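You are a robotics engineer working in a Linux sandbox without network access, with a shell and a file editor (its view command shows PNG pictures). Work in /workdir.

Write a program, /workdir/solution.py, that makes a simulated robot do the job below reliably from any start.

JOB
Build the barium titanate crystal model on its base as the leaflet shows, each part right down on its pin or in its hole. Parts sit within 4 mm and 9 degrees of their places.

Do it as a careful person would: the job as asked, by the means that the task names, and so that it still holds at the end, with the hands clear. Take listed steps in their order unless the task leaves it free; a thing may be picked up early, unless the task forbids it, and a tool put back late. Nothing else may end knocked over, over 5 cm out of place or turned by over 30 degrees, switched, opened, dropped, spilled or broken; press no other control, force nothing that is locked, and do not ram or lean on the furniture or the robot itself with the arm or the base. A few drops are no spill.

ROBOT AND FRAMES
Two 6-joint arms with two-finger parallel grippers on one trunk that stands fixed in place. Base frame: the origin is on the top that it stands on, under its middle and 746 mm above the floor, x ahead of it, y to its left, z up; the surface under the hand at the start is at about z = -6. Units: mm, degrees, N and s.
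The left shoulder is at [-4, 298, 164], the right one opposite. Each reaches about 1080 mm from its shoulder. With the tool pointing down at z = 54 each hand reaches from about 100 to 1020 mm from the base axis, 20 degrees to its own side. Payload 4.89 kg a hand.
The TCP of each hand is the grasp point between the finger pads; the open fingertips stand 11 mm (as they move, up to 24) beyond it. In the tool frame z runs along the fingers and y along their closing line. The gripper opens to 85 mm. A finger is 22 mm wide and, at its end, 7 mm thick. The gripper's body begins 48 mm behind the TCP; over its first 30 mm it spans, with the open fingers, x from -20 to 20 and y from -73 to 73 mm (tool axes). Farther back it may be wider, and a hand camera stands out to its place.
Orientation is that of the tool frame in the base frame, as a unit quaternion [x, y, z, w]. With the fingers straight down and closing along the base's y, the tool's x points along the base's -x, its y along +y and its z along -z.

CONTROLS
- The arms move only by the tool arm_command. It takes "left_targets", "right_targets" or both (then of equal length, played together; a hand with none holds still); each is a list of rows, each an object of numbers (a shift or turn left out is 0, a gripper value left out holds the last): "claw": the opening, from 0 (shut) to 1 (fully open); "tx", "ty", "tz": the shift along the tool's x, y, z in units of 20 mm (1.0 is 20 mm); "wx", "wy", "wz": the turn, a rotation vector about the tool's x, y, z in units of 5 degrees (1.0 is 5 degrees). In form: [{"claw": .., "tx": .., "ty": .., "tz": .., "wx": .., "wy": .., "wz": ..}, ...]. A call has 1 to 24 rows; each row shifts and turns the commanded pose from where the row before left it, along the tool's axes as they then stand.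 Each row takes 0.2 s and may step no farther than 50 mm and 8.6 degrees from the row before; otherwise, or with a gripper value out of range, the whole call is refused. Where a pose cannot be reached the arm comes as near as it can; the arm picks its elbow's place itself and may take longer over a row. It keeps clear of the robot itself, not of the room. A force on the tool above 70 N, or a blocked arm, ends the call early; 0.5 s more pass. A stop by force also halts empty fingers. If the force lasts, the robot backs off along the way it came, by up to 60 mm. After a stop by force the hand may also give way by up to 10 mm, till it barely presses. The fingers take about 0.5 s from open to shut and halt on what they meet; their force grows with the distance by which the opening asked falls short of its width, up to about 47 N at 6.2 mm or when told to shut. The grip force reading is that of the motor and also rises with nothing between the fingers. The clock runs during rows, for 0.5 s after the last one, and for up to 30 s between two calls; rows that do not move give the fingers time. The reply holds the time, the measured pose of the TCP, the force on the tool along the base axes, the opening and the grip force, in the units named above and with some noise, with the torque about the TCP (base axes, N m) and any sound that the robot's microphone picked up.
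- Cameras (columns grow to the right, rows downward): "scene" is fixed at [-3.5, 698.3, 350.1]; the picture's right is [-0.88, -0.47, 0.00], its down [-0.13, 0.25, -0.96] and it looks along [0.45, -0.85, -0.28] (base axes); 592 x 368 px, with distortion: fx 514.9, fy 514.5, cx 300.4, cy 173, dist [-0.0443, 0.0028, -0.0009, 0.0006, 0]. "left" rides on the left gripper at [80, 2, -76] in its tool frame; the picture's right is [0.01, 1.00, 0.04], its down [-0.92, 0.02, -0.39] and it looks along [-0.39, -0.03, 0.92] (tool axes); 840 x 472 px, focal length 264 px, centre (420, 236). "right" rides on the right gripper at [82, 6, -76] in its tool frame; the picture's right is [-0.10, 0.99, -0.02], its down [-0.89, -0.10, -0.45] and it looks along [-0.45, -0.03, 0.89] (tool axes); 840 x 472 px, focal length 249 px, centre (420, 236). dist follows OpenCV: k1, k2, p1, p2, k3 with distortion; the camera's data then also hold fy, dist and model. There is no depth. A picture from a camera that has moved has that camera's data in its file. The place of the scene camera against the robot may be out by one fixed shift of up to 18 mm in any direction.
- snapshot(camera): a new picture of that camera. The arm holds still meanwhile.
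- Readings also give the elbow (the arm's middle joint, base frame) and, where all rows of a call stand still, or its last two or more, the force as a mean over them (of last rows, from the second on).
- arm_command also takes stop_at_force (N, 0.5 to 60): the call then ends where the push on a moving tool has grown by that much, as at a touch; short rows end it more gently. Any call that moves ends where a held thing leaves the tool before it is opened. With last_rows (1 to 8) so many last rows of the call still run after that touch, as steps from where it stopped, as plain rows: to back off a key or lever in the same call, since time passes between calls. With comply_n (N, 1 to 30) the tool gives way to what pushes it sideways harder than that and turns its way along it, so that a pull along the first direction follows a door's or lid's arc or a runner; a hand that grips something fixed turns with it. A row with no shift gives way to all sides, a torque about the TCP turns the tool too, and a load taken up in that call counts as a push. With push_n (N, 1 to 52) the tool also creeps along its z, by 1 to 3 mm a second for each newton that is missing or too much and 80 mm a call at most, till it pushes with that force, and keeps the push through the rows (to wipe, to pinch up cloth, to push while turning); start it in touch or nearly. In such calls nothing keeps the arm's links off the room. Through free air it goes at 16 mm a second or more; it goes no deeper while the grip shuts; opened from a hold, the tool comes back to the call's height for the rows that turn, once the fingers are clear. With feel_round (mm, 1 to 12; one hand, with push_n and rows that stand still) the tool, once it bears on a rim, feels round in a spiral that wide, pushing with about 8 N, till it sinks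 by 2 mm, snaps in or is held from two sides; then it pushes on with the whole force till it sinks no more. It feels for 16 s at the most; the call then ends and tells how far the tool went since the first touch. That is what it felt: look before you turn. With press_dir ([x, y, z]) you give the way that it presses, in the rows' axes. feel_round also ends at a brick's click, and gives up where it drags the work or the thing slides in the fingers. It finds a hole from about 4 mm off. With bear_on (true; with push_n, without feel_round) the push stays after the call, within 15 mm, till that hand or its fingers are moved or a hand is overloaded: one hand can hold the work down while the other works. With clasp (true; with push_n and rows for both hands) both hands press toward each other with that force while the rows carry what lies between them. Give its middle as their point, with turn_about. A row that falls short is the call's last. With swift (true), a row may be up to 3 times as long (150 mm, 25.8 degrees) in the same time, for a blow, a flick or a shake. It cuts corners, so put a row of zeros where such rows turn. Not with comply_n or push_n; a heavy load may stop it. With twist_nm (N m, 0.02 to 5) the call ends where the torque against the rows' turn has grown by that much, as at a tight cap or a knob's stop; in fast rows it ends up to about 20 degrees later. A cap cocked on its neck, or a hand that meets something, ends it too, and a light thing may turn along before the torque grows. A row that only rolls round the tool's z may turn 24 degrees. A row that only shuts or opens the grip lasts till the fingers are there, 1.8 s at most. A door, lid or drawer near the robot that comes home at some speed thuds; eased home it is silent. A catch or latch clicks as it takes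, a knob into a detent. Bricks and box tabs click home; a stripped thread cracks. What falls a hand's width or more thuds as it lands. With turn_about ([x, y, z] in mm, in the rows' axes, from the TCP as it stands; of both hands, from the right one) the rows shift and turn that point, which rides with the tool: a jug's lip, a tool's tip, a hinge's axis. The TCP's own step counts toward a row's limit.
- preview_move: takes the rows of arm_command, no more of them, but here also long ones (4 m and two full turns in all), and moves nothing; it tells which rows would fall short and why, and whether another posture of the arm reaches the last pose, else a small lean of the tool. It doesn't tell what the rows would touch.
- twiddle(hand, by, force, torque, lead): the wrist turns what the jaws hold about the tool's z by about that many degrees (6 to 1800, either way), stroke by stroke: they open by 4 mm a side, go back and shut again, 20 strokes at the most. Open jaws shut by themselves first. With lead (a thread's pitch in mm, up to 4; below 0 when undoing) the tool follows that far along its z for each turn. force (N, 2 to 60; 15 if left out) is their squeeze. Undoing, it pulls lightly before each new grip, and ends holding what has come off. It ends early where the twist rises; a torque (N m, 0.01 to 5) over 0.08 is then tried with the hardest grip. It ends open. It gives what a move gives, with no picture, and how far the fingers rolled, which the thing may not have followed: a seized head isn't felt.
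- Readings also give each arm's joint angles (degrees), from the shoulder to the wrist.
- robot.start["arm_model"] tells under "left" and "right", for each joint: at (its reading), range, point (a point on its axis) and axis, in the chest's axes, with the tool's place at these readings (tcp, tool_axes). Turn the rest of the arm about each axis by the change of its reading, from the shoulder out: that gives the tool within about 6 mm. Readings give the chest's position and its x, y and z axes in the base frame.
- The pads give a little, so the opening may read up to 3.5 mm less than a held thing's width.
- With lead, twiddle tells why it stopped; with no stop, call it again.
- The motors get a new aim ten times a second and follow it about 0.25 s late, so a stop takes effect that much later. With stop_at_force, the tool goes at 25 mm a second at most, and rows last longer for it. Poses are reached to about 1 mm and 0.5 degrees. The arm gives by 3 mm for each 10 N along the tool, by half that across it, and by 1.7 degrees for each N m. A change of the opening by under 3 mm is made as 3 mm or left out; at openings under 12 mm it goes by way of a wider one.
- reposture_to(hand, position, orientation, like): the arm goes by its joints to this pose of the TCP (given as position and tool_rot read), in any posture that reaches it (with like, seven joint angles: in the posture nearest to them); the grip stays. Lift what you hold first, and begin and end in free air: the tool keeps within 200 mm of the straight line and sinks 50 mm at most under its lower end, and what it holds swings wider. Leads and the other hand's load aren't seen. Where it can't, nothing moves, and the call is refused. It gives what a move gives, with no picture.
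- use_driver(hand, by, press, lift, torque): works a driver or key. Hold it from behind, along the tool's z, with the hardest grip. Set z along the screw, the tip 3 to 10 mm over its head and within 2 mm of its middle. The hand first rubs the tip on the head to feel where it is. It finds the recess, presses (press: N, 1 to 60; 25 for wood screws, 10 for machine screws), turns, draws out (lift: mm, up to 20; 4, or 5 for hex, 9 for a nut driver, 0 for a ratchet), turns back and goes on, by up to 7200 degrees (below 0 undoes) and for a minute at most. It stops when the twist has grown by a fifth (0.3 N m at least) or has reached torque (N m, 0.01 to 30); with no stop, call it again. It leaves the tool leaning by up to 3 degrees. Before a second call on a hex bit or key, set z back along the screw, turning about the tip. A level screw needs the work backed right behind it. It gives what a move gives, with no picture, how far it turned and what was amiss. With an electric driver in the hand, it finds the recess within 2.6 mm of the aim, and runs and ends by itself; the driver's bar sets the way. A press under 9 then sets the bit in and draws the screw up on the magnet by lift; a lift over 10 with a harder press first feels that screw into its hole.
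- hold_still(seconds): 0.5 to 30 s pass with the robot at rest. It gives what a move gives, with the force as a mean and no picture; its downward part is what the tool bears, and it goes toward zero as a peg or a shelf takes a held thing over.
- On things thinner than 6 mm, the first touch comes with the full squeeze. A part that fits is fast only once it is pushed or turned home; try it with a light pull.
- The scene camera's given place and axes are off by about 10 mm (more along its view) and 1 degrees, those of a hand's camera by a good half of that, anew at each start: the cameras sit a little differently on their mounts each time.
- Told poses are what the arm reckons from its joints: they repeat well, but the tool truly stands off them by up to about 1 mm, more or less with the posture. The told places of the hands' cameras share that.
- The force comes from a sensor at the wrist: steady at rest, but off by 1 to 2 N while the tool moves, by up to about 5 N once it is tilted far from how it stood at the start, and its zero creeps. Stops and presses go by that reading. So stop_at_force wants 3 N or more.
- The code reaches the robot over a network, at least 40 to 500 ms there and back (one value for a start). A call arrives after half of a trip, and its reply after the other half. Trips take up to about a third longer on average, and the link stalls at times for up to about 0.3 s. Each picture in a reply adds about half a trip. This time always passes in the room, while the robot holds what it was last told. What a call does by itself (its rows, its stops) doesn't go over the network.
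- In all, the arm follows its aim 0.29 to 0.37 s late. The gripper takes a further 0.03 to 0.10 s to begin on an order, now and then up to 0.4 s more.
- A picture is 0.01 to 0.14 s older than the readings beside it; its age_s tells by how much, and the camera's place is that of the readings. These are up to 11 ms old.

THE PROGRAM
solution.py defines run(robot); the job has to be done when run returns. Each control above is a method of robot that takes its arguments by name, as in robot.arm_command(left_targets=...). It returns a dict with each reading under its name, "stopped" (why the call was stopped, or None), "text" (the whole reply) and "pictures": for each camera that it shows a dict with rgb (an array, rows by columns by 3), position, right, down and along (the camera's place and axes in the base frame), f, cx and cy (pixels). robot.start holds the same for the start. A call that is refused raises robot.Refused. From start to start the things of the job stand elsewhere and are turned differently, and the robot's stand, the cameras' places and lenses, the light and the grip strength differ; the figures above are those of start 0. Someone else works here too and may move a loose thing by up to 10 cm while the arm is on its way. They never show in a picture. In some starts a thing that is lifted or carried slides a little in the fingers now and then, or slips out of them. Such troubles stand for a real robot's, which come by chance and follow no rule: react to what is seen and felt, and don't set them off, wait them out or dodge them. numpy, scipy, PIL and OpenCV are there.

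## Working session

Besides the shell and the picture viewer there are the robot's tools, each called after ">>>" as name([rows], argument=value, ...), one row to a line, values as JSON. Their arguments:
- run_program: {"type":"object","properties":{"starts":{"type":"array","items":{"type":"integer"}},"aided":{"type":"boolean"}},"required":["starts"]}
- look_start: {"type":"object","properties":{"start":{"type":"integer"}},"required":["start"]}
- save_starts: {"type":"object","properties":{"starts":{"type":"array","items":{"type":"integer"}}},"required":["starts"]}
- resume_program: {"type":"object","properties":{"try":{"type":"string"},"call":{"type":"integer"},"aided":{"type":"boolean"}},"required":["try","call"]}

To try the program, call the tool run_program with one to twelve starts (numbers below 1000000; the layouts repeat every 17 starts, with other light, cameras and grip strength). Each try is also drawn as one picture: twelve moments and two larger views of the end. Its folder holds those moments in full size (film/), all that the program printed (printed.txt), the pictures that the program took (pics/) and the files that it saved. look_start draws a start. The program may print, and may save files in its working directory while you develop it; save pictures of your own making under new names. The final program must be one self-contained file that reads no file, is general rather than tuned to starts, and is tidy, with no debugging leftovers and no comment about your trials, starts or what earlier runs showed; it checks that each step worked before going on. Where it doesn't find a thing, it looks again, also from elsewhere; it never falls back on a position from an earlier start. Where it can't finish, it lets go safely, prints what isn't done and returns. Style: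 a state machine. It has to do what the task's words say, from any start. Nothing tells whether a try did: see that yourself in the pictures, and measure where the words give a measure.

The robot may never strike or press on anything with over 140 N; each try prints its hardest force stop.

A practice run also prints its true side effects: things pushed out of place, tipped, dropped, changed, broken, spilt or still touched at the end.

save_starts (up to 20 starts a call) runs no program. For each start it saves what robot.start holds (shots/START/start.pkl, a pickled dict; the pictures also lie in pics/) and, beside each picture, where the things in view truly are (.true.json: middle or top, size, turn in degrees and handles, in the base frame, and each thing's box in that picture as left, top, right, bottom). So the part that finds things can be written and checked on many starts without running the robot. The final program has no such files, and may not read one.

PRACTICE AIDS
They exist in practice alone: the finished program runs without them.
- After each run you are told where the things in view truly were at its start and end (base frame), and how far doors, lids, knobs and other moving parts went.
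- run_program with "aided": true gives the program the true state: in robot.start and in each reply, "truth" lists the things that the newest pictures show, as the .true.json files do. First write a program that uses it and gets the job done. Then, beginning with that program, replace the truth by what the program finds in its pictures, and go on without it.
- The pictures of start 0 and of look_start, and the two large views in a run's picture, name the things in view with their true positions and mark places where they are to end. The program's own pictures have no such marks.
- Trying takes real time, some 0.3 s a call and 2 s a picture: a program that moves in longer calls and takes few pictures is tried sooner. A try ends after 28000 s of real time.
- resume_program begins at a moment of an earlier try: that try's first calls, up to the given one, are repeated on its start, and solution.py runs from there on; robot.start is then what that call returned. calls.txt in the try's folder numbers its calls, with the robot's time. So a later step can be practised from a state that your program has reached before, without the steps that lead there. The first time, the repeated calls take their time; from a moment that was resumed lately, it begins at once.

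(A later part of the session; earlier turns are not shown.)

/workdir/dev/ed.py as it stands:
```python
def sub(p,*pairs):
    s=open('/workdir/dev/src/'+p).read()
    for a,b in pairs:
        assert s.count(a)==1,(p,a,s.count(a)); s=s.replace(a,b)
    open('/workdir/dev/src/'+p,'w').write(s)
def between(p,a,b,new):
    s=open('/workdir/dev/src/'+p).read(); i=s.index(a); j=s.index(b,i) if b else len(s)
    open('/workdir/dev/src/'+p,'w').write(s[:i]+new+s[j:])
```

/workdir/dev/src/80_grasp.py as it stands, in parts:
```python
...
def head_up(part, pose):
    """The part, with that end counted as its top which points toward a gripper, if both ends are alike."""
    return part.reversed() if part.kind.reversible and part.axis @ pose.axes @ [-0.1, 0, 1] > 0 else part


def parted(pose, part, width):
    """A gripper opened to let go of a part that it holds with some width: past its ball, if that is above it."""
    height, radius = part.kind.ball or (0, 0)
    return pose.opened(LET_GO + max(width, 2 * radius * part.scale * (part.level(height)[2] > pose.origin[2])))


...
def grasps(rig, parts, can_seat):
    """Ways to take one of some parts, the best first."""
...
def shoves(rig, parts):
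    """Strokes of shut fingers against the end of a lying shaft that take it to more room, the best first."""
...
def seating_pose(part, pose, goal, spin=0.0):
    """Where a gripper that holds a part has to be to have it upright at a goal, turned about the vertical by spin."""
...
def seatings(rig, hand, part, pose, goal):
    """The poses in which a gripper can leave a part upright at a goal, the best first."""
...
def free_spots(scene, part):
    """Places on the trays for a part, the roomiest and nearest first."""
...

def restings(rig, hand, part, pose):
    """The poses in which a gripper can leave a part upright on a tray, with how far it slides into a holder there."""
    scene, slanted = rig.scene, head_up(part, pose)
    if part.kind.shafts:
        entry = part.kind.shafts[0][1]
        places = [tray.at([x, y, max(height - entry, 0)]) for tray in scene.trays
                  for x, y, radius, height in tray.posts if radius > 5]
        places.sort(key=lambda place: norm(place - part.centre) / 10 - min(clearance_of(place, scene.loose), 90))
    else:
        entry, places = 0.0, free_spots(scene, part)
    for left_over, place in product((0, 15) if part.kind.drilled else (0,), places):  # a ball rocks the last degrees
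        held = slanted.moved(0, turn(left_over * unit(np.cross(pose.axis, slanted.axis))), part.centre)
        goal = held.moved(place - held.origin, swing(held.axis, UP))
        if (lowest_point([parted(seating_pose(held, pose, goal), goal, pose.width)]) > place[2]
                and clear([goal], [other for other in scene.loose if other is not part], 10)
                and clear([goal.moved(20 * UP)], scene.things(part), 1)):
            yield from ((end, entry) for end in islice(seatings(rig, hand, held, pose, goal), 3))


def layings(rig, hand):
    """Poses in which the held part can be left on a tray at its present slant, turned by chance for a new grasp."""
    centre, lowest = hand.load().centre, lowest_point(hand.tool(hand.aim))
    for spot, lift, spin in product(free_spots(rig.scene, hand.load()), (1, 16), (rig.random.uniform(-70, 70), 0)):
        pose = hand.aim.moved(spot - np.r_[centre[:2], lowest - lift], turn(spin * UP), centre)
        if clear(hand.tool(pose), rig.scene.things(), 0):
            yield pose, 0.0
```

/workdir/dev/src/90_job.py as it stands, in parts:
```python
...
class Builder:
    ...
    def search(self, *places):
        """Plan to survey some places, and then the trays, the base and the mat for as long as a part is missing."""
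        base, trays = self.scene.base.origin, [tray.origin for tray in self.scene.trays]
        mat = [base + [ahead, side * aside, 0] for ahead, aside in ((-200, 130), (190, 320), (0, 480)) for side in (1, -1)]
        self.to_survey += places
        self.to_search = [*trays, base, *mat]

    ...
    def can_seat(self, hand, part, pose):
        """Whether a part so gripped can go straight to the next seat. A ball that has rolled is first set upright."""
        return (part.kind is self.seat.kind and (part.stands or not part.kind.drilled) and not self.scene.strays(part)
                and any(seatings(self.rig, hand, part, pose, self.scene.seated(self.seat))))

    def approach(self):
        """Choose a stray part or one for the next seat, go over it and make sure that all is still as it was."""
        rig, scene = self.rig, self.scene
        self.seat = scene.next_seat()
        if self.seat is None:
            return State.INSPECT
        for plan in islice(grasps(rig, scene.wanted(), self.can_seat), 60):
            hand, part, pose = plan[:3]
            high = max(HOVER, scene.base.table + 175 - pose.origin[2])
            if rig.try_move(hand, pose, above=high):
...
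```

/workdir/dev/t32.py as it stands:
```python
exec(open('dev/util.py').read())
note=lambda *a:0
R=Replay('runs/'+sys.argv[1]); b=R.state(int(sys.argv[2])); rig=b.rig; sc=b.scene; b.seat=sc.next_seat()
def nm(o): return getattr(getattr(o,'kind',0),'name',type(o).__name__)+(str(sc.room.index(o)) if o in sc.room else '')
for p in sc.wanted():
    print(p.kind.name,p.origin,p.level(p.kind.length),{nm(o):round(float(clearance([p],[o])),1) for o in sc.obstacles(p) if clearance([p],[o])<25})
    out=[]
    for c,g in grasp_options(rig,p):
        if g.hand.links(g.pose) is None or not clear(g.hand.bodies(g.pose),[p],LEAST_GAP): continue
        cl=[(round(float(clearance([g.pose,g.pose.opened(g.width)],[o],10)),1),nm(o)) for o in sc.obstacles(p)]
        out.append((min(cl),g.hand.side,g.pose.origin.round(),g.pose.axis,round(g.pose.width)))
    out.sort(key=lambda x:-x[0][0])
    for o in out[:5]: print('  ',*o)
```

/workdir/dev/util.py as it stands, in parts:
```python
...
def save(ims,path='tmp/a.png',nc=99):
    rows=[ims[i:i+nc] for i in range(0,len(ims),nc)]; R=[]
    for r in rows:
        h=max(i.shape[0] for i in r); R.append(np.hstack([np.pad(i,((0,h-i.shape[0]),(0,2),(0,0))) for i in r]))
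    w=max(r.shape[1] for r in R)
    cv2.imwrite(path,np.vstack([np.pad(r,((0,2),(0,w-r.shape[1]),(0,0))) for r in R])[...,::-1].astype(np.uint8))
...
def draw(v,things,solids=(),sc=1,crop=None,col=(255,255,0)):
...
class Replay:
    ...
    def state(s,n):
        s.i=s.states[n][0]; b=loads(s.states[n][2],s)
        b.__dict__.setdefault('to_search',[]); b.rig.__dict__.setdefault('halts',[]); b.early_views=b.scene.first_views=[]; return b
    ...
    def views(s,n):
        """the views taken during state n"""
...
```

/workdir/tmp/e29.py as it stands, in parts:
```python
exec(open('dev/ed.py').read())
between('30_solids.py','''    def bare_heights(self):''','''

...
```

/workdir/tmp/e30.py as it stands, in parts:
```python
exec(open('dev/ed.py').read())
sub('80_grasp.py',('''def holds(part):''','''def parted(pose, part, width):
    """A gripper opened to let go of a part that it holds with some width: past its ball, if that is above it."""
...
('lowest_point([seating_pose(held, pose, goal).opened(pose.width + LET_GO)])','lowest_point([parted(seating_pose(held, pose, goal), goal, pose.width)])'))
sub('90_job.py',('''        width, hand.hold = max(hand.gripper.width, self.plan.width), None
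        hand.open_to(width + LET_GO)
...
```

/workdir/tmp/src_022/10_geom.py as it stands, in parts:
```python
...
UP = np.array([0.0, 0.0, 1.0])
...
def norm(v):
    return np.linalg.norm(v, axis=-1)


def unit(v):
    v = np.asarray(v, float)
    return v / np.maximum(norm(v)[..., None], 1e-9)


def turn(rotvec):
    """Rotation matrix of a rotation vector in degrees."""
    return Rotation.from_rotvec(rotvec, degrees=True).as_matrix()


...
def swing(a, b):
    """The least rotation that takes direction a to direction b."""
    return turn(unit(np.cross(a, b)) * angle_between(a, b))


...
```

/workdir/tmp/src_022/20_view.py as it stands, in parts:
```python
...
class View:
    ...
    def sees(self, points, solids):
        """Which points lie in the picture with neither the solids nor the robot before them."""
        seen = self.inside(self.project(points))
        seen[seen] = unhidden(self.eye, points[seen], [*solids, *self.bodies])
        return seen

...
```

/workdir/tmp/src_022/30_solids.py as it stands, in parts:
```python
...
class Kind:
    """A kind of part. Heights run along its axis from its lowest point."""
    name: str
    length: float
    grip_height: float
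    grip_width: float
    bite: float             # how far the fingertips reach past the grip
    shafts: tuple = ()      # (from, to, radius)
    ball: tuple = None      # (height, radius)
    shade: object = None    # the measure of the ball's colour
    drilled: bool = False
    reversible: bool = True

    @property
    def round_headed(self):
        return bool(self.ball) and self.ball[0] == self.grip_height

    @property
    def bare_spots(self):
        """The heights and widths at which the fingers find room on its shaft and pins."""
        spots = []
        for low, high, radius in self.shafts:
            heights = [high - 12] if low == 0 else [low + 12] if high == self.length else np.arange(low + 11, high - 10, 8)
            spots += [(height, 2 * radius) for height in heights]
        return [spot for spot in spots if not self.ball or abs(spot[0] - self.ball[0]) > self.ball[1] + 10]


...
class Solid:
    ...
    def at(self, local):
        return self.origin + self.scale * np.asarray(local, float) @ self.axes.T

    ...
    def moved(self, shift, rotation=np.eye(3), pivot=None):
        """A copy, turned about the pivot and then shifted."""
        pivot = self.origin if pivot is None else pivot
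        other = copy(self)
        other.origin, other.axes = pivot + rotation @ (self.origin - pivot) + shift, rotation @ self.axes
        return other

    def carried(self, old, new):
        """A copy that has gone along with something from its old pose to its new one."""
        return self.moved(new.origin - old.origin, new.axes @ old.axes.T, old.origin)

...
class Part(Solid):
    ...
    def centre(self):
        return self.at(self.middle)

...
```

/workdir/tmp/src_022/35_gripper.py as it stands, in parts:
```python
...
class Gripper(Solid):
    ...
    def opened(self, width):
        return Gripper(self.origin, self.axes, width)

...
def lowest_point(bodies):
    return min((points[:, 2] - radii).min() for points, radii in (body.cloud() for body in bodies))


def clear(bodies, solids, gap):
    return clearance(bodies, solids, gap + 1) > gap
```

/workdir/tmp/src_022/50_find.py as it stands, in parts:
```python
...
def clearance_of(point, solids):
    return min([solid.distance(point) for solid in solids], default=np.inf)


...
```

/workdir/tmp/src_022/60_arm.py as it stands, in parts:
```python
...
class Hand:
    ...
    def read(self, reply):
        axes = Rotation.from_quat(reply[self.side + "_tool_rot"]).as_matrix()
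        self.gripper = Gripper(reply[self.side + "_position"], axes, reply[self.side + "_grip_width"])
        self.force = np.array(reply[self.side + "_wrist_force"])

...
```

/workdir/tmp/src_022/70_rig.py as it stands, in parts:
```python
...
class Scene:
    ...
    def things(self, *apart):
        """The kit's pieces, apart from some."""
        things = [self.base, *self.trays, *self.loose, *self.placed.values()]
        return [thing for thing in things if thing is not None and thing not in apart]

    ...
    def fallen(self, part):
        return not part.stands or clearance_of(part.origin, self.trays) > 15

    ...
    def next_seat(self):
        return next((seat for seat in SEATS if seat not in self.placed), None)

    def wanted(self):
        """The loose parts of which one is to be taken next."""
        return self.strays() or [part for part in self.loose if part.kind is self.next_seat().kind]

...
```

```bash
cd /workdir && cat dev/src/70_rig.py
```

```text
# ---------------------------------------------------------------- both arms in the scene

class Scene:
    """What is known of the workplace."""

    def __init__(self):
        self.base = None
        self.room, self.trays, self.loose, self.placed = [], [], [], {}
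        self.first_views = []

    def things(self, *apart):
        """The kit's pieces, apart from some."""
        things = [self.base, *self.trays, *self.loose, *self.placed.values()]
        return [thing for thing in things if thing is not None and thing not in apart]

    def obstacles(self, *apart):
        return [*self.things(*apart), *self.room]

    def ground(self, points):
        """The points of the table, the trays or the base that lie under some points."""
        under = np.array(points, float)
        under[..., 2] = self.base.table
        for board in [*self.trays, self.base]:
            over = (abs(board.local(under)[..., :2]) < board.HALF).all(-1)
            under[..., 2] = np.where(over, board.origin[2], under[..., 2])
        return under

    def lacking(self, more=()):
        """The kinds of which not all parts are known, even with some more."""
        known = Counter(part.kind for part in [*self.loose, *self.placed.values(), *more])
        return Counter(seat.kind for seat in SEATS) - known

    def fallen(self, part):
        return not part.stands or clearance_of(part.origin, self.trays) > 15

    def strays(self, *apart):
        """The loose parts that lie in or against the model, apart from some."""
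        return [part for part in self.loose if part not in apart and self.fallen(part)
                and abs(self.base.local(part.centre)[:2]).max() < HALF_BASE + 45]

    def next_seat(self):
        return next((seat for seat in SEATS if seat not in self.placed), None)

    def wanted(self):
        """The loose parts of which one is to be taken next."""
        return self.strays() or [part for part in self.loose if part.kind is self.next_seat().kind]

    def seated(self, seat):
        """A part as it is to sit in a seat."""
        pose = self.base.at(seat.place), self.base.axes, self.base.scale
        return Frame(*pose) if seat.kind is FRAME else Part(seat.kind, *pose)

    def unseat(self, seat):
        self.loose.append(self.placed.pop(seat))

    def sits(self, part, seat):
        """Whether a part is right down in a seat."""
        away = part.centre - self.seated(seat).centre
        note("offset", away, part.tilt) if norm(away) < 20 else 0
        return (part.kind is seat.kind and norm(away[:2]) < 3.2 and -4.5 < away[2] < 2.8
                and part.tilt < (2 if seat.kind is FRAME else 8))

    def shows(self, seat, views):
        """Whether some views show the part in a seat to be right down."""
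        part = self.placed[seat]
        found = seek(part, views, self.things(part), [1, 1, 2, 1.5, 1.5, 0.5], part.centre)
        note("shown", part.kind.name, found.support, found.count)
        return found.support > SURE and self.sits(found.thing, seat)

    def move_base(self, base):
        self.placed = {seat: part.carried(self.base, base) for seat, part in self.placed.items()}
        self.base = base

    def follow_base(self, views):
        others = self.things(self.base)
        found = max((fit_base(self.base, view, others) for view in views), key=lambda each: each.support * each.count)
        found = fit(found.thing, views, others, [1, 1, 1, 0, 0, 1], reaches=(3, 2))
        note("follow base", found.thing.origin - self.base.origin, found.support, found.count)
        if found.support > 0.55 and found.count > 150:
            self.move_base(found.thing)

    def gone(self, view):
        """The nearby loose parts whose places a view shows to be empty."""
        fits = {part: fit(part, [view], self.things(part), [1, 1, 1, 0, 0, 0], reaches=(3, 2))
                for part in self.loose if norm(part.centre - view.eye) < 300}
        note("neighbours", *(f"{part.kind.name[:2]}{found.support:.2f}" for part, found in fits.items() if found.count > 35))
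        return [part for part, found in fits.items() if found.count > 35 and found.support < 0.22]

    def is_new(self, found):
        """Whether a fitted thing is more than some edges that were there from the beginning."""
        thing = found.thing
        return not self.first_views or 1.5 * seek(thing, self.first_views, [], [1] * 6, thing.centre).support < found.support

    def landed(self, views):
        """A list of the missing part, if it has fallen into or onto the next seat."""
        seat = self.next_seat()
        if seat is None or seat.kind not in self.lacking():
            return []
        found = max((seek(self.seated(seat).moved(height * UP), views, self.things(), [1, 1, 2, 3, 3, 0.5])
                     for height in np.arange(0, seat.entry + 2, 4)), key=lambda each: each.support)
        note("landed", found.thing.origin - self.seated(seat).origin, found.thing.tilt, found.support, found.count)
        return [found.thing] if found.support > SURE and found.count > 50 else []

    def review(self, views, centre):
        """Bring all that is known of the place round a centre up to date."""
        def near(thing, reach=165):
            return abs(thing.bounds()[0] - centre)[:2].max() < reach

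        if near(self.base):
            self.follow_base(views)
        for part in list(filter(near, self.loose)):
            self.loose.remove(part)
            self.loose += refind(part, views, self.things())
        for index, tray in enumerate(self.trays):
            if near(tray, 200):
                board, score = find_tray(views, tray.origin, 280, tray.scale, self.things(tray))
                note("tray", board.origin, score)
                if score > 0.6 and (norm(board.origin - tray.origin) > 2 or not tray.posts):
                    self.trays[index] = board
        self.loose += self.landed(views) if near(self.base) else []
        self.loose += find_parts(views, centre, 190, self)
        self.trays = [tray if tray.posts or not near(tray, 200) else furnish(tray, views, self.loose)
                      for tray in self.trays]
        for seat, part in product(SEATS, self.loose):
            if seat not in self.placed and self.sits(part, seat):
                self.loose.remove(part)
                self.placed[seat] = self.seated(seat)


def camera_pose(eye, target, yaw, width):
    """A gripper with its camera at the eye, leaning no more than is needed to have the target well in view."""
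    x, y, z = tool_axes(yaw).T @ unit(target - eye)
    pitch = np.degrees(np.arctan2(x, np.hypot(y, z))) + 7
    roll = -np.degrees(np.arctan2(y, z))
    axes = tool_axes(yaw) @ turn([roll - np.clip(roll, -30, 30), 0, 0]) @ turn([0, pitch - np.clip(pitch, -12, 0), 0])
    return Gripper(eye - axes @ CAMERA_PLACE, axes, width)


def framed(pose, points):
    """Which points the camera of a gripper has in view, clear of its fingers."""
    x, y, z = (pose.local(points) - CAMERA_PLACE).T
    return (x < 0.22 * z) & (x > -0.72 * z) & (abs(y) < 1.2 * z)


class Rig:
    """Moves the two arms about without touching the scene or each other, and takes pictures."""
    MARGIN, SPARE, ARM_MARGIN = 15.0, 3.0, 25.0

    def __init__(self, robot, scene):
        self.robot, self.scene = robot, scene
        self.hands = [Hand(robot, "left"), Hand(robot, "right")]
        self.random, self.variety, self.halts = np.random.default_rng(0), 0.0, []

    def other(self, hand):
        return self.hands[hand is self.hands[0]]

    def nearest(self, point):
        return self.hands[int(point[1] < self.scene.base.origin[1] - 1)]

    def pause(self):
        """Let things come to rest, and take fresh readings."""
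        reply = self.robot.hold_still(seconds=1.5)
        for hand in self.hands:
            hand.read(reply)

    def picture(self, hand):
        picture = self.robot.snapshot(camera=hand.side)["pictures"][hand.side]
        return View(picture, hand.mount, [body for each in self.hands for body in each.silhouette()])

    def cheapest(self, options, *extra_costs):
        """Pairs of cost and option give the options in the order of their whole cost.

        Each extra cost is worked out only as needed, and None rules an option out.
        The variety shuffles the order a little, so that a second attempt differs from the first."""
        queue = [(cost + self.variety * self.random.random(), index, 0) for index, (cost, _) in enumerate(options)]
        heapq.heapify(queue)
        while queue:
            cost, index, stage = heapq.heappop(queue)
            if stage == len(extra_costs):
                yield options[index][1]
            elif (extra := extra_costs[stage](options[index][1])) is not None:
                heapq.heappush(queue, (cost + extra, index, stage + 1))

    def doubtful(self):
        """The space over the trays, as long as a part may stand there unseen."""
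        unseen = self.scene.lacking(hand.load() for hand in self.hands if hand.hold)
        return [Box(tray.origin, tray.axes, [*(Tray.HALF + 5), 122]) for tray in self.scene.trays if unseen]

    def ways(self, hand, start, goal):
        """Lists of poses that lead up, across as low as is safe, and down to a goal: direct, then by a detour."""
        obstacles, doubtful, wide = self.scene.obstacles(), self.doubtful(), max(start.width, goal.width)

        def free(poses):
            return all(clear(hand.tool(pose), doubtful, self.MARGIN)
                       and hand.fits(pose.opened(wide), obstacles, self.MARGIN, *leeway) for pose in poses)

        heights = max(start.origin[2], goal.origin[2]) + np.array([0, 25, 50, 80, 110, 150, 200, 270])
        levels = [[pose.moved((height - pose.origin[2]) * UP) for pose in (start, goal)] for height in heights]
        for leeway, detour in product(((8, 18), (0, 26), (0, 5)), (False, True)):
            for first, last in filter(free, [[start, goal], *levels]):
                middle = hand.between(first, last, 0.5)
                hub = middle.moved((hand.foot + [340, -170 * hand.sign, 0] - middle.wrist) * [1, 1, 0])
                crossing = hand.leg(first, hub) + hand.leg(hub, last) if detour else hand.leg(first, last)
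                ascent, descent = hand.leg(start, first), hand.leg(last, goal)
                if (free(crossing) and all(hand.fits(pose, obstacles, 1.5) for pose in descent)
                        and all(hand.fits(pose, obstacles, -20, -3) for pose in ascent)):
                    yield [*ascent, *crossing, *descent] or [goal]
                    break

    def routes(self, hand, goal):
        """The ways of a hand to a goal. Out of a corner they first lead back to where it has been before."""
        if not hand.fits(goal, self.scene.obstacles(), self.SPARE, self.SPARE):
            return
        cornered = True
        for way in self.ways(hand, hand.aim, goal):
            cornered = False
            yield way
        for stop in [stop.opened(hand.aim.width) for stop in hand.stops if cornered and self.roomy(hand, stop)]:
            for back in islice(self.ways(hand, hand.aim, stop), 1):
                yield from (back + way for way in islice(self.ways(hand, stop, goal), 1))

    def apart(self, hand, poses, bodies):
        return all(clear(hand.bodies(pose), bodies, self.ARM_MARGIN) for pose in poses)

    def step_aside(self, hand, goal):
        """Go to a goal if there is a way past the other arm as it stands."""
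        other = self.other(hand)
        for route in self.routes(hand, goal):
            if self.apart(hand, route[2:], other.bodies(other.aim)) and hand.can_follow(route):
                self.drive(hand, route)
                return True
        return False

    def make_way(self, hand, poses):
        """Take the other arm out of the way of some poses of a hand. False if that can't be done."""
        other = self.other(hand)
        if self.apart(hand, poses, other.bodies(other.aim)):
            return True
        places = [other.foot + reach * heading(other.sign * angle) + height * UP for reach in (340, 430, 530)
                  for angle in (-40, -25, -10, 5, 25) for height in (220, 330, 460)]
        places.sort(key=lambda place: norm(place - other.aim.origin))
        rests = (Gripper(place, tool_axes(0), other.aim.width) for place in places)
        return any(self.apart(hand, poses[::-1], other.bodies(rest)) and self.step_aside(other, rest) for rest in rests)

    def drive(self, hand, route):
        hand.stops = [hand.aim, *hand.stops[:2]]
        if not hand.follow(route):
            self.halts.append(hand.aim.origin)
            raise Setback(f"the {hand.side} arm was stopped on its way")

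    def try_move(self, hand, goal, above=0.0):
        """Go to a goal, or to some height above it, if there is a way all the way down to it."""
        descent = [off_columns(goal.moved(height * UP)) for height in (55, 35, 15, 0) if height < above]
        for route in self.routes(hand, off_columns(goal.moved(above * UP))):
            if self.make_way(hand, [*route[2:], route[-1], *descent]) and hand.can_follow(route, descent):
                self.drive(hand, route)
                return True
        return False

    def withdraw(self, hand):
        """Take a hand high up on its own side of the base."""
        aside = self.scene.base.origin[1] + 280 * hand.sign
        return any(self.try_move(hand, Gripper([ahead, aside, 300], tool_axes(0), hand.aim.width)) for ahead in (350, 420))

    def effort(self, hand, pose):
        """About how many rows it takes to get to a pose."""
        return max(norm(pose.origin - hand.aim.origin) / 45, abs(hand.twist(pose) - hand.twist(hand.aim)) / 8)

    def look_around(self, centre, spin=0.0):
        """Views of a place from four sides, or from as near to these as a hand gets, that cover it all over."""
        hand, views = self.nearest(centre), []
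        if norm((self.other(hand).aim.origin - centre)[:2]) < 250:
            self.withdraw(self.other(hand))
        points = centre + np.array(list(product((-110, -40, 40, 110), (-125, -45, 45, 125), (5, 95))))
        wanted = np.ones(len(points))
        for side in spin + hand.sign * np.array([-50, -130, 130, 50]):
            options = []
            for out, height, shift in product((210, 150, 90, 30, -60), (260, 320), (0, -25, 25, -55, 55)):
                eye = centre + out * heading(side + shift) + height * UP
                for yaw in range(-90, 91, 30) if all(norm(eye - view.eye) > 70 for view in views) else ():
                    pose = camera_pose(eye, centre + 30 * UP, yaw, MAX_WIDTH)
                    awkward = height + abs(out - 160) + 2 * abs(shift) + angle_between(pose.axis, -UP)
                    missed = wanted @ ~framed(pose, points) / wanted.sum()
                    options.append((self.effort(hand, pose) + awkward / 4 + 120 * missed, pose))
            if any(self.try_move(hand, pose) for pose in self.cheapest(options) if self.roomy(hand, pose)):
                views.append(self.picture(hand))
                wanted[framed(hand.aim, points)] /= 2
        return views

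    def roomy(self, hand, pose):
        return hand.fits(pose, [*self.scene.obstacles(), *self.doubtful()], self.MARGIN + self.SPARE, 3 * self.SPARE)

    def watch(self, hand, part, elsewhere=False):
        """A view of a part from the other hand's camera, across the line of sight of this hand's own."""
        other, scene = self.other(hand), self.scene
        screens, target = [*scene.things(part), part, hand.gripper], (2 * part.centre + scene.base.origin) / 3
        sight = unit(hand.gripper.at(CAMERA_PLACE) - part.origin)

        def dimness(eye):
            shown = unhidden(eye, joined(part.outlines(eye)).points, screens).mean()
            sine = norm(np.cross(sight, unit(eye - part.origin)))
            return norm(eye - part.centre) / max(sine, 0.01) / max(shown, 0.01) ** 0.5 / 3

        present = other.aim.at(CAMERA_PLACE)
        ideal = camera_pose(present, target, other.facing(other.aim) + other.twist(other.aim), 0)
        stay = angle_between(ideal.axis, other.aim.axis) < 16 and not self.variety
        options = [(dimness(present) - 40, other.aim)] if stay else []
        for angle, out, height in product(range(-100, 101, 25), (190, 250, 330), (150, 200, 250, 320)):
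            eye = np.r_[part.centre[:2], scene.base.origin[2] + height] + out * heading(other.sign * 100 + angle)
            cost = dimness(eye)
            for yaw in (-45, 0, 45):
                pose = camera_pose(eye, target, yaw, 20)
                options.append((cost + self.effort(other, pose) + angle_between(pose.axis, -UP) / 3, pose))
        strokes = [hand.aim.moved(height * UP) for height in (-40, 0, 50)]
        options = [(cost + 200 * (elsewhere and norm(pose.at(CAMERA_PLACE) - present) < 130), pose)
                   for cost, pose in options if framed(pose, part.centre)]
        for pose in self.cheapest(options):
            if pose is other.aim or (self.roomy(other, pose) and self.apart(hand, strokes, other.bodies(pose))
                                     and self.step_aside(other, pose)):
                break
        return self.picture(other)
```

```bash
cd /workdir && python dev/t32.py 022_start5 59; python dev/t32.py 022_start9 70; python dev/t32.py 022_start4 59; cat > dev/t41.py <<'E'
exec(open('dev/util.py').read())
ims=[]
for a in sys.argv[1:]:
    run,n=a.split(':'); n=int(n)
    r=Replay('runs/'+run); b=r.state(n)
    p=b.scene.wanted()[0]
    vs=[v for m in range(n-6,n+4) if m<len(r.states) and r.states[m][1]=='SURVEY' for v in r.views(m)]
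    vs=[v for v in vs if v.sees(p.centre[None]+[0,0,16],[])[0]]
    vs.sort(key=lambda v:norm((v.eye-p.centre)*[1,1,.6]))
    ims+=[draw(v,b.scene.loose,sc=2,crop=(p.centre,330,220)) for v in (vs[0],vs[len(vs)//2])]
save(ims,nc=2)
E
python dev/t41.py 022_start5:59 022_start9:70 022_start4:59
```

```text
stalked red ball [313.5  316.62  13.26] [223.96 317.79  24.99] {'RodTray': -0.7, 'Box0': 9.3}
   (5.8, 'RodTray') left [242. 323.  41.] [-0.33 -0.55 -0.77] 46
   (5.3, 'RodTray') left [242. 324.  41.] [-0.36 -0.61 -0.71] 46
   (4.5, 'RodTray') left [243. 324.  39.] [-0.42 -0.7  -0.57] 46
   (1.5, 'corner rod') left [245. 324.  37.] [-0.64 -0.62 -0.45] 46
   (1.5, 'corner rod') left [245. 324.  37.] [-0.64 -0.62 -0.45] 39
stalked red ball [ 304.31 -549.49    8.75] [ 300.95 -466.22   21.  ] {'RodTray': -1.3, 'corner rod': 5.6, 'Box0': 8.1}
   (1.4, 'corner rod') right [ 303. -522.   34.] [-0.01  0.26 -0.97] 25
   (1.4, 'corner rod') right [ 303. -522.   34.] [-0.01  0.26 -0.97] 18
   (1.3, 'RodTray') right [ 304. -533.   35.] [-0.02  0.5  -0.87] 25
   (1.3, 'RodTray') right [ 304. -533.   35.] [-0.02  0.5  -0.87] 25
   (1.2, 'RodTray') right [ 304. -533.   35.] [-0.02  0.5  -0.87] 18
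stalked red ball [ 148.43 -399.02    3.73] [  96.2  -330.08   15.69] {'RodTray': 24.9, 'Box0': 0.2}
```

View /workdir/tmp/a.png

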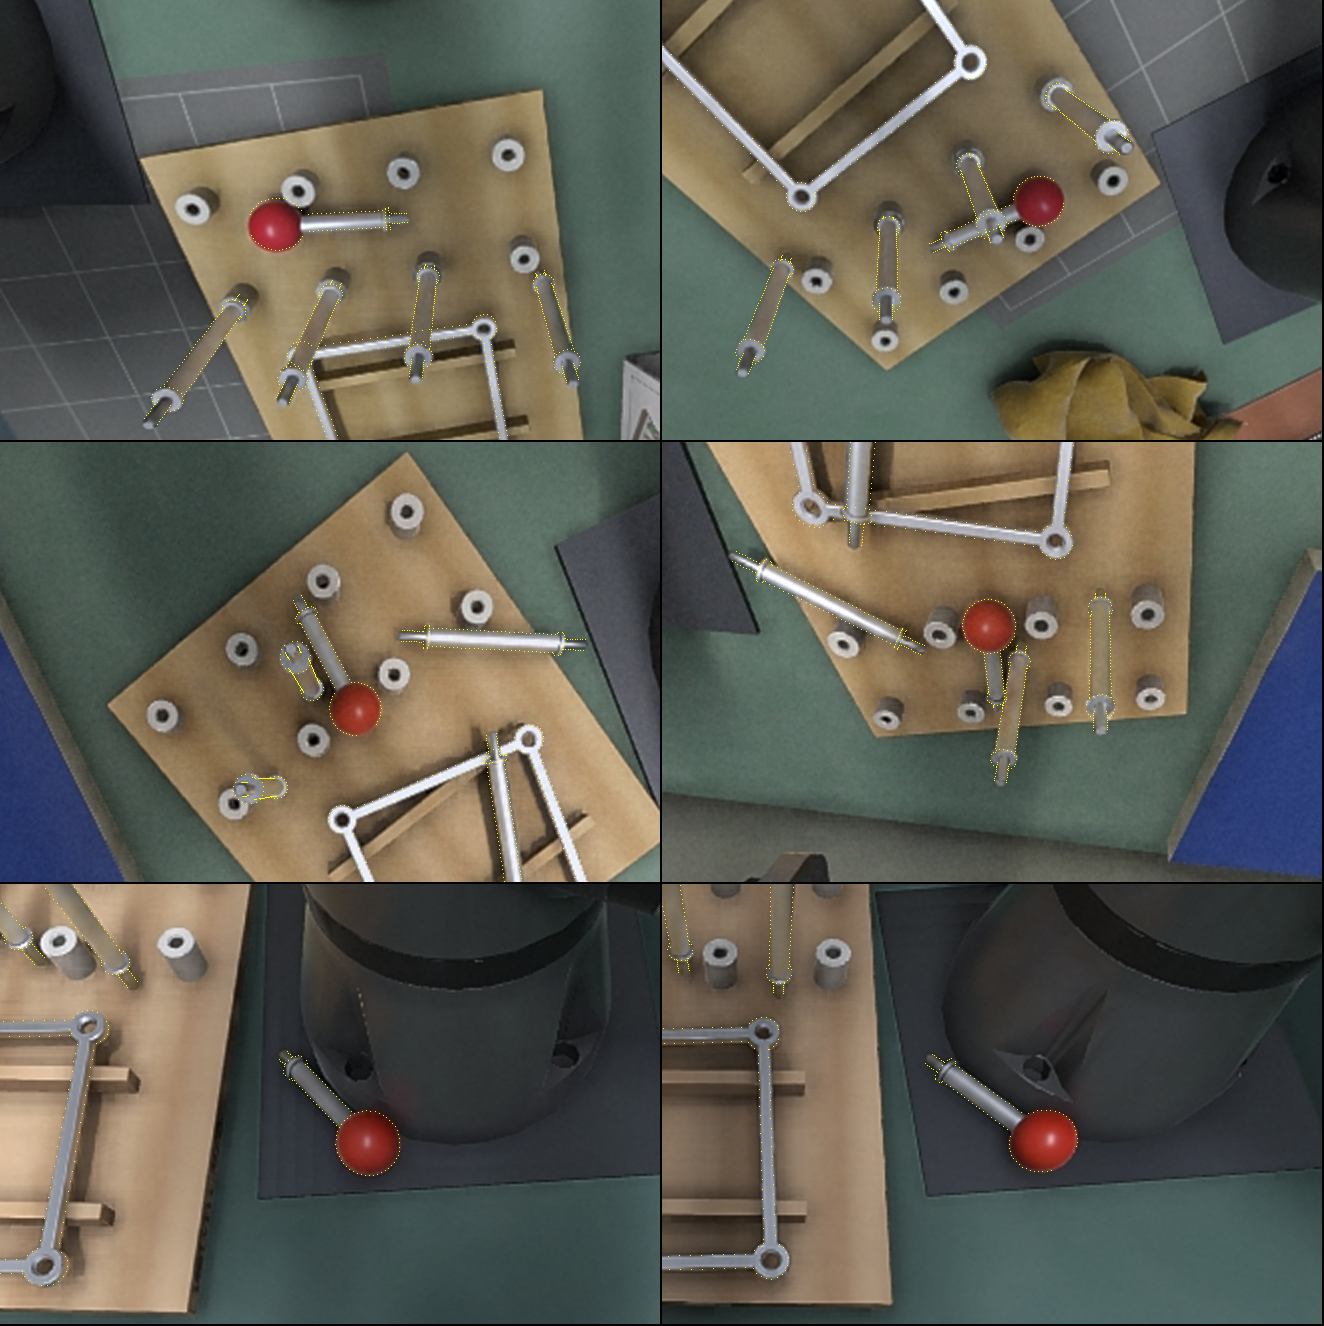

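```bash
cd /workdir && cat > tmp/e31.py <<'E'
exec(open('dev/ed.py').read())
sub('70_rig.py',('''    def seated(self, seat):''','''    def hinders(self, place):
        """Whether a tall part that stands at a place is in the way of a hand that reaches for a fallen one."""
        return any(self.fallen(part) and norm((part.centre - place)[:2]) < 85 for part in self.wanted())

    def in_the_way(self):
        return [part for part in self.loose if part.kind.shafts and part.stands and self.hinders(part.origin)]

    def seated(self, seat):'''))
between('80_grasp.py','def restings(','def layings(','''def free_holders(scene, part):
    """Places for a part's pin in the holders of the trays, the roomiest and nearest first."""
    places = [tray.at([x, y, max(height - part.kind.pin, 0)])
              for tray in scene.trays for x, y, radius, height in tray.posts if part.kind.pin and radius > 5]
    places.sort(key=lambda place: norm(place - part.centre) / 10 - min(clearance_of(place, scene.loose), 90))
    return places


def restings(rig, hand, part, pose):
    """The poses in which a gripper can leave a part upright on a tray, with how far it slides into a holder there."""
    scene, slanted = rig.scene, head_up(part, pose)
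    places = [(place, part.kind.pin) for place in free_holders(scene, part)]
    if part.stands or part.kind.drilled:
        places += [(place, 0.0) for place in free_spots(scene, part)]
        places.sort(key=lambda place: part.stands and scene.hinders(place[0]))
    leans = (0, 15) if part.kind.drilled else (0,)  # a ball rocks upright from a small lean
    for lean, (place, entry) in product(leans, places):
        held = slanted.moved(0, turn(lean * unit(np.cross(pose.axis, slanted.axis))), part.centre)
        goal = held.moved(place - held.origin, swing(held.axis, UP))
        if (lowest_point([parted(seating_pose(held, pose, goal), goal, pose.width)]) > place[2]
                and clear([goal], [other for other in scene.loose if other is not part], 10)
                and clear([goal.moved(20 * UP)], scene.things(part), 1)):
            yield from ((end, entry) for end in islice(seatings(rig, hand, held, pose, goal), 3))


''')
sub('30_solids.py',('''    @property
    def bare_spots(self):''','''    @property
    def pin(self):
        return self.shafts[0][1] if self.shafts else 0.0

    @property
    def bare_spots(self):'''))
sub('90_job.py',('''        """Choose a stray part or one for the next seat, go over it and make sure that all is still as it was."""''',
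'''        """Choose a wanted part, or else one that is in its way, go over it and make sure that all is as it was."""'),
('''        for plan in islice(grasps(rig, scene.wanted(), self.can_seat), 60):''',
'''        plans = (islice(grasps(rig, parts, self.can_seat), 60) for parts in (scene.wanted(), scene.in_the_way()))
        for plan in chain.from_iterable(plans):'''))
E
python tmp/e31.py; grep -n "def between" -A8 dev/ed.py; grep -n "^def layings" -B4 dev/src/80_grasp.py; cat dev/mkres.py; cat tmp/h_slip3.py
```

```text
6:def between(p,a,b,new):
7-    s=open('/workdir/dev/src/'+p).read(); i=s.index(a); j=s.index(b,i) if b else len(s)
8-    open('/workdir/dev/src/'+p,'w').write(s[:i]+new+s[j:])
171-                and clear([goal.moved(20 * UP)], scene.things(part), 1)):
172-            yield from ((end, entry) for end in islice(seatings(rig, hand, held, pose, goal), 3))
173-
174-
175:def layings(rig, hand):
# mkres.py run state [extra harness files]: builds solution.py that resumes from a checkpoint
import sys,pickle,base64,zlib,os
run,n=sys.argv[1],int(sys.argv[2])
c,s=pickle.load(open(f'runs/{run}/rec.pkl','rb'))
open('tmp/h_res.py','w').write(f'''

import base64, zlib
def _run(robot):
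    b = loads(zlib.decompress(base64.b64decode({base64.b64encode(zlib.compress(s[n][2]))!r})), robot)
    b.__dict__.setdefault('to_search', []); b.rig.__dict__.setdefault('halts', []); b.early_views = b.scene.first_views = []
    Builder.prepare = lambda self: State.{s[n][1]}
    b.run()
''')
os.system('python dev/build.py tmp/h_res.py '+' '.join(sys.argv[3:])); print('resume at call',s[n][0],s[n][1])


Builder.PATIENCE = 8
_slip = dict(done=set(), armed=False, rng=None)
_carry, _drive = Builder.carry, Rig.drive
def carry(self):
    n = SEATS.index(self.seat)
    if _slip['rng'] is None:
        _slip['rng'] = np.random.default_rng(int(abs(self.scene.base.origin.sum()) * 1000))
        _slip['plan'] = [int(_slip['rng'].choice(g)) for g in ([0,1,2,3,4,10,16,17,18,19], [5,6,7,8,9], [11,12,13,14,15])]
    _slip['armed'] = n in _slip['plan'] and n not in _slip['done']; _slip['done'].add(n); _slip['n'] = n
    return _carry(self)
def drive(self, hand, route):
    if not (_slip['armed'] and hand.hold): return _drive(self, hand, route)
    _slip['armed'] = False; w = hand.gripper.width + 14
    k = int(_slip['rng'].integers(2, len(route)))
    route = [*route, route[-1], route[-1], route[-1]]
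    first = max(k + 3 - 24, 0)
    if first: hand.follow(route[:first])
    hand.follow([*route[first:k], *(p.opened(w) for p in route[k:k + 3])]); hand.open_to(0)
    print('DROP', _slip['n'], hand.load().kind.name, (hand.load(route[k + 1]).centre - self.scene.base.origin).round(), len(_DEV['calls']))
    note('!! DROP', _slip['n'])
    raise Setback('slip')
Builder.carry, Rig.drive = carry, drive  File "/workdir/tmp/e31.py", line 47
    for plan in chain.from_iterable(plans):'''))
                                           ^
SyntaxError: unterminated triple-quoted string literal (detected at line 47)
```

```bash
cd /workdir && grep -n "'''" tmp/e31.py | cut -c1-150; sed -n 10p tmp/e31.py
```

```text
2:sub('70_rig.py',('''    def seated(self, seat):''','''    def hinders(self, place):
9:    def seated(self, seat):'''))
10:between('80_grasp.py','def restings(','def layings(','''def free_holders(scene, part):
35:''')
36:sub('30_solids.py',('''    @property
37:    def bare_spots(self):''','''    @property
42:    def bare_spots(self):'''))
43:sub('90_job.py',('''        """Choose a stray part or one for the next seat, go over it and make sure that all is still as it was."""''',
44:'''        """Choose a wanted part, or else one that is in its way, go over it and make sure that all is as it was."""'),
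45:('''        for plan in islice(grasps(rig, scene.wanted(), self.can_seat), 60):''',
46:'''        plans = (islice(grasps(rig, parts, self.can_seat), 60) for parts in (scene.wanted(), scene.in_the_way()))
47:        for plan in chain.from_iterable(plans):'''))
between('80_grasp.py','def restings(','def layings(','''def free_holders(scene, part):
```

```bash
cd /workdir && sed -i "44s/\"\"\"'),/\"\"\"'''),/" tmp/e31.py && python tmp/e31.py && cat > dev/t42.py <<'E'
exec(open('dev/util.py').read())
note=lambda *a:0
import time
for a in sys.argv[1:]:
    run,n=a.split(':')
    R=Replay('runs/'+run); b=R.state(int(n)); rig=b.rig; sc=b.scene; b.seat=sc.next_seat()
    for it in range(5):
        t=time.time()
        g=next(grasps(rig,sc.wanted(),b.can_seat),None)
        if g: print(a,'GRASP',g.hand.side,g.pose.origin,g.pose.axis,g.width,b.can_seat(g.hand,g.part,g.pose.opened(g.width)),time.time()-t); break
        g=next(grasps(rig,sc.in_the_way(),b.can_seat),None)
        if not g: print(a,'stuck',len(sc.in_the_way()), any(shoves(rig,sc.wanted()))); break
        sc.loose.remove(g.part); pose=g.pose.opened(g.width)
        end,entry=next(restings(rig,g.hand,g.part,pose))
        new=g.part.carried(pose,end); sc.loose.append(new)
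        print(a,'move',g.part.kind.name,g.part.origin,'->',new.origin,entry,time.time()-t)
E
python dev/t42.py 022_start5:59 022_start9:70 022_start4:59
```

```text
022_start5:59 move corner rod [324.1  284.11  11.83] -> [372.22 358.36   8.71] 16 26.94615077972412
022_start5:59 GRASP left [292.12 316.9   37.42] [-0.26  0.   -0.97] 10.034181366023729 False 13.193522214889526
022_start9:70 move corner rod [ 359.05 -460.54    6.51] -> [ 397.59 -521.25    5.7 ] 16 16.720558166503906
022_start9:70 move corner rod [ 318.28 -499.39    6.22] -> [ 233.36 -558.79    5.7 ] 16 11.617097854614258
022_start9:70 GRASP right [ 306.25 -474.96   36.56] [-0.48 -0.52 -0.71] 28.077717905705924 True 4.158469915390015
022_start4:59 stuck 0 False
```

```bash
cd /workdir && cat > tmp/e32.py <<'E'
exec(open('dev/ed.py').read())
between('70_rig.py','    def hinders(','    def seated(','''    def hindrance(self, place):
        """How far a place lies within the space that a hand needs round a wanted part that has fallen."""
        return max([0, *(85 - norm((part.centre - place)[:2]) for part in self.wanted() if self.fallen(part))])

    def in_the_way(self):
        """The tall loose parts that stand in that space, the nearest first."""
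        tall = [part for part in self.loose if part.kind.shafts and part.stands and self.hindrance(part.origin)]
        return sorted(tall, key=lambda part: -self.hindrance(part.origin))

''')
sub('80_grasp.py',('part.stands and scene.hinders(place[0])','part.stands * scene.hindrance(place[0])'))
sub('90_job.py',('''        plans = (islice(grasps(rig, parts, self.can_seat), 60) for parts in (scene.wanted(), scene.in_the_way()))
        for plan in chain.from_iterable(plans):''','''        choices = [scene.wanted(), *([part] for part in scene.in_the_way())]
        for plan in chain.from_iterable(islice(grasps(rig, parts, self.can_seat), 60) for parts in choices):'''))
E
python tmp/e32.py; python dev/t42.py 022_start5:59 022_start9:70; python dev/mkres.py 022_start9 69
```

```text
022_start5:59 move corner rod [265.14 273.78  12.19] -> [372.22 358.36   8.71] 16 27.133727073669434
022_start5:59 GRASP right [277.18 317.1   37.42] [ 0.26 -0.   -0.97] 10.034181366023729 True 1.7812016010284424
022_start9:70 move corner rod [ 318.28 -499.39    6.22] -> [ 397.59 -521.25    5.7 ] 16 17.039957523345947
022_start9:70 GRASP right [ 301.51 -480.1    31.79] [ 0.  0. -1.] 28.077717905705924 True 5.8722920417785645
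2282 lines
resume at call 395 APPROACH
```

>>> resume_program(try="022_start9", call=395, aided=true)

```text
start 9: the program ran to its end; ended at 1877 s after 625 calls; force stops 0; side effects: none; picture: runs/023_start9/film.png
truly, at the start (base frame, mm): crystal model base middle [345.0, -159.0, 14.0], turned -106.0 degrees; green ball middle [259.0, 235.0, 21.0], turned 24.0 degrees; green ball middle [325.0, 236.0, 21.0], turned -167.0 degrees; corner rod middle [247.0, -493.0, 58.0], turned 115.0 degrees; green ball middle [255.0, 170.0, 21.0], turned 19.0 degrees; green ball middle [323.0, 159.0, 21.0], turned 126.0 degrees; corner rod middle [268.0, -470.0, 58.0], turned -13.0 degrees; green ball middle [276.0, 95.0, 21.0], turned -7.0 degrees; green ball middle [338.0, 113.0, 21.0], turned -41.0 degrees; corner rod middle [318.0, -500.0, 58.0], turned 29.0 degrees; green ball middle [278.0, 29.0, 21.0], turned 15.0 degrees; green ball middle [341.0, 53.0, 21.0], turned -125.0 degrees; corner rod middle [359.0, -461.0, 58.0], turned -39.0 degrees; stalked red ball middle [288.0, -547.0, 49.0], turned -77.0 degrees; stalked red ball middle [327.0, -529.0, 48.0], turned 164.0 degrees; stalked red ball middle [383.0, -522.0, 48.0], turned 27.0 degrees
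truly, at the end (base frame, mm): crystal model base middle [350.0, -159.0, 14.0], turned -107.0 degrees; green ball middle [280.0, -197.0, 32.0], turned 38.0 degrees; green ball middle [420.0, -121.0, 144.0], turned -151.0 degrees; corner rod middle [312.0, -89.0, 85.0], turned -27.0 degrees; green ball middle [312.0, -89.0, 32.0], turned 18.0 degrees; green ball middle [312.0, -89.0, 144.0], turned 126.0 degrees; corner rod middle [388.0, -229.0, 85.0], turned -62.0 degrees; green ball middle [420.0, -121.0, 32.0], turned -7.0 degrees; green ball middle [388.0, -229.0, 144.0], turned 3.0 degrees; corner rod middle [280.0, -197.0, 85.0], turned 34.0 degrees; green ball middle [388.0, -228.0, 32.0], turned 16.0 degrees; green ball middle [280.0, -197.0, 144.0], turned -66.0 degrees; corner rod middle [420.0, -121.0, 85.0], turned 30.0 degrees; stalked red ball middle [296.0, -143.0, 60.0], turned -159.0 degrees; stalked red ball middle [403.0, -174.0, 60.0], turned -77.0 degrees; stalked red ball middle [334.0, -212.0, 60.0], turned -136.0 degrees
insert: the stalked red ball did not go right down
approach: a drilled red ball is no longer where it was
approach: a corner rod is no longer where it was
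The model is built.
```

```bash
cd /workdir && grep -nE '!!|depth|base \[ ?-?[1-9]' runs/023_start9/out.txt | cut -c1-150 | head -30; n=$(grep -n 'did not go right' runs/023_start9/out.txt | cut -d: -f1); sed -n "$((n-16)),$((n+2))p" runs/023_start9/out.txt | sed -E 's/ +/ /g' | cut -c1-330
```

```text
13:[9] depth0 [0.57 0.12 0.73]
41:[36] depth0 [-0.11  0.16 -2.68]
68:[64] depth0 [ 0.16 -0.06 -2.63]
92:[90] depth0 [-0.62 -0.43 -3.43]
116:[115] depth0 [-0.31 -0.18 -1.98]
139:[140] depth0 [-0.13  0.35 -3.28]
165:[166] depth0 [-0.59  0.08 -3.04]
191:[191] depth0 [ 0.4  -0.23 -2.79]
216:[216] depth0 [-0.09 -0.07 -2.51]
245:[243] depth0 [-0.04 -0.27 10.83]
280:[275] depth0 [ 0.2  -0.12 11.9 ]
282:[276] depth [ 2.7  -0.32  0.2 ]
287:[280] !! the stalked red ball did not go right down 
299:[289] depth0 [-0.61 -0.2  -0.5 ]
332:[318] depth0 [-0.06  0.18  0.04]
348:[329] !! a drilled red ball is no longer where it was 
380:[357] depth0 [ 0.87 -0.51 -1.17]
398:[370] !! a corner rod is no longer where it was 
435:[402] depth0 [ 0.46  0.05 -0.2 ]
464:[421] depth0 [ 0.14 -0.44 -0.59]
497:[446] depth0 [0.37 0.1  1.53]
524:[465] depth0 [ 0.62 -0.33  0.47]
558:[488] depth0 [ 0.55 -0.01 -0.97]
589:[511] depth0 [ 0.7   0.32 -0.81]
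621:[535] depth0 [ 0.79 -0.02 -0.56]
650:[554] depth0 [ 0.23 -0.21 -0.81]
680:[575] depth0 [-0.34 -0.69 -0.  ]
[267] left 10 t 1222.60 [540.34 196.01 220. ] err [ 0.16 0.39 -0.2 ] [-0.23 0. 0. ] F [-0.2 -0.4 0.4] w 20.00 None 
[269] right 24 t 1228.40 [ 297.92 -274.98 202.26] err [-0.22 -0.02 0.04] [ 0.06 0.05 -0.2 ] F [-0.6 -1.9 0.1] w 27.60 None 
[270] right 17 t 1232.60 [ 293.43 -128.09 122.26] err [ 0.37 -0.41 -0.06] [ 0.1 -0.12 -0.17] F [-0.8 -2.9 0.1] w 27.60 None 
[270] == ALIGN 8 #57 cpu 151
[272] left 10 t 1236.90 [ 508.43 -120.63 230.37] err [-0.33 -0.27 -0.67] [ 0.3 -0.16 -0.28] F [-2.3 -1.2 2.3] w 20.00 None 
[274] base [-0.06 -0.15 -0.42] 0.94 62 [0.7 0.39 1.26] 1.00 152
[274] load [-2.14 -0.87 -2.15] [-0.41 -0.6 0.93] 0.69 133
[274] == INSERT 8 #58 cpu 153
[275] right 15 t 1240.40 [ 292.7 -129.78 87.3 ] err [ 0.2 -0.12 14.9 ] [-0.02 -0.05 0. ] F [-0.7 -2.8 1.1] w 27.60 stopped in row 9 (right hand): the force on the tool changed by as much as was asked; the commanded pose now lies on the row's line, as far along as the tool got 
[275] depth0 [ 0.2 -0.12 11.9 ]
[276] right 2 t 1246.10 [ 292.9 -129.9 102.2] err [ 2.5 -0.2 -11.7] [-0.61 -1.05 0.15] F [-0.4 -2.6 1.5] w 27.60 stopped in row 2 (right hand): it sank and bears again, or is held from two sides; the commanded pose is now the measured one "t: 1246.1\nleft_position: [508.4, -120.5, 229.7]\nleft_tool_rot: [-0.368, 0.892, -0.098, -
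[276] depth [ 2.7 -0.32 0.2 ]
[278] left 1 t 1248.50 [ 512.85 -119.54 230.63] err [-0.45 0.64 -1.03] [-0.04 0.4 -0.25] F [-1.8 -1.5 1.9] w 20.00 None 
[280] base [-0.11 -0.1 -0.12] 0.89 45 [0.63 0.54 1.61] 1.00 152
[280] load [-1.1 -0.14 -0.12] [ 0.08 -0. 0.43] 0.65 126
[280] offset [ 3.91 -0.28 -0.14] 1.65
[280] !! the stalked red ball did not go right down 
[280] == RECOVER 8 #59 cpu 155
[282] right 5 t 1253.40 [ 295.4 -130.1 115.5] err [-0.1 -0.1 -0.2] [ 0.15 0.02 -0.06] F [-0.6 -2.9 -1. ] w 27.60 None 
```

```bash
cd /workdir && python - <<'E'
import re
for run in ('022_start9','023_start9'):
    import numpy as np
    tot=np.zeros(3)
    for l in open(f'runs/{run}/out.txt'):
        m=re.search(r'\] (follow )?base \[([^]]*)\]',l)
        if m:
            v=np.array(m.group(2).split(),float); tot+=v
            if abs(v[:2]).max()>0.9: print(run,l[:120].strip(),tot)
        if 'layout' in l: print(l[:80])
    print(tot)
E
```

```text
[6] layout [ 345.66 -160.13   15.  ] 0.94 [array([351.41, 131.87,   4.66]), arra
[22] layout [ 345.92 -158.11   16.57] 0.94 [array([348.78, 129.74,   6.24]), arr
[36] layout [ 345.4  -158.33   16.  ] 0.94 [array([348.67, 129.11,   5.7 ]), arr
022_start9 [245] base [ 4.22 -0.63  0.19] 0.96 72 [ 3.89 -0.49 -1.16] 0.98 131 [4.53 0.21 1.22]
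[ 4.42 -0.05  0.26]
[0.61 0.46 0.26]
```

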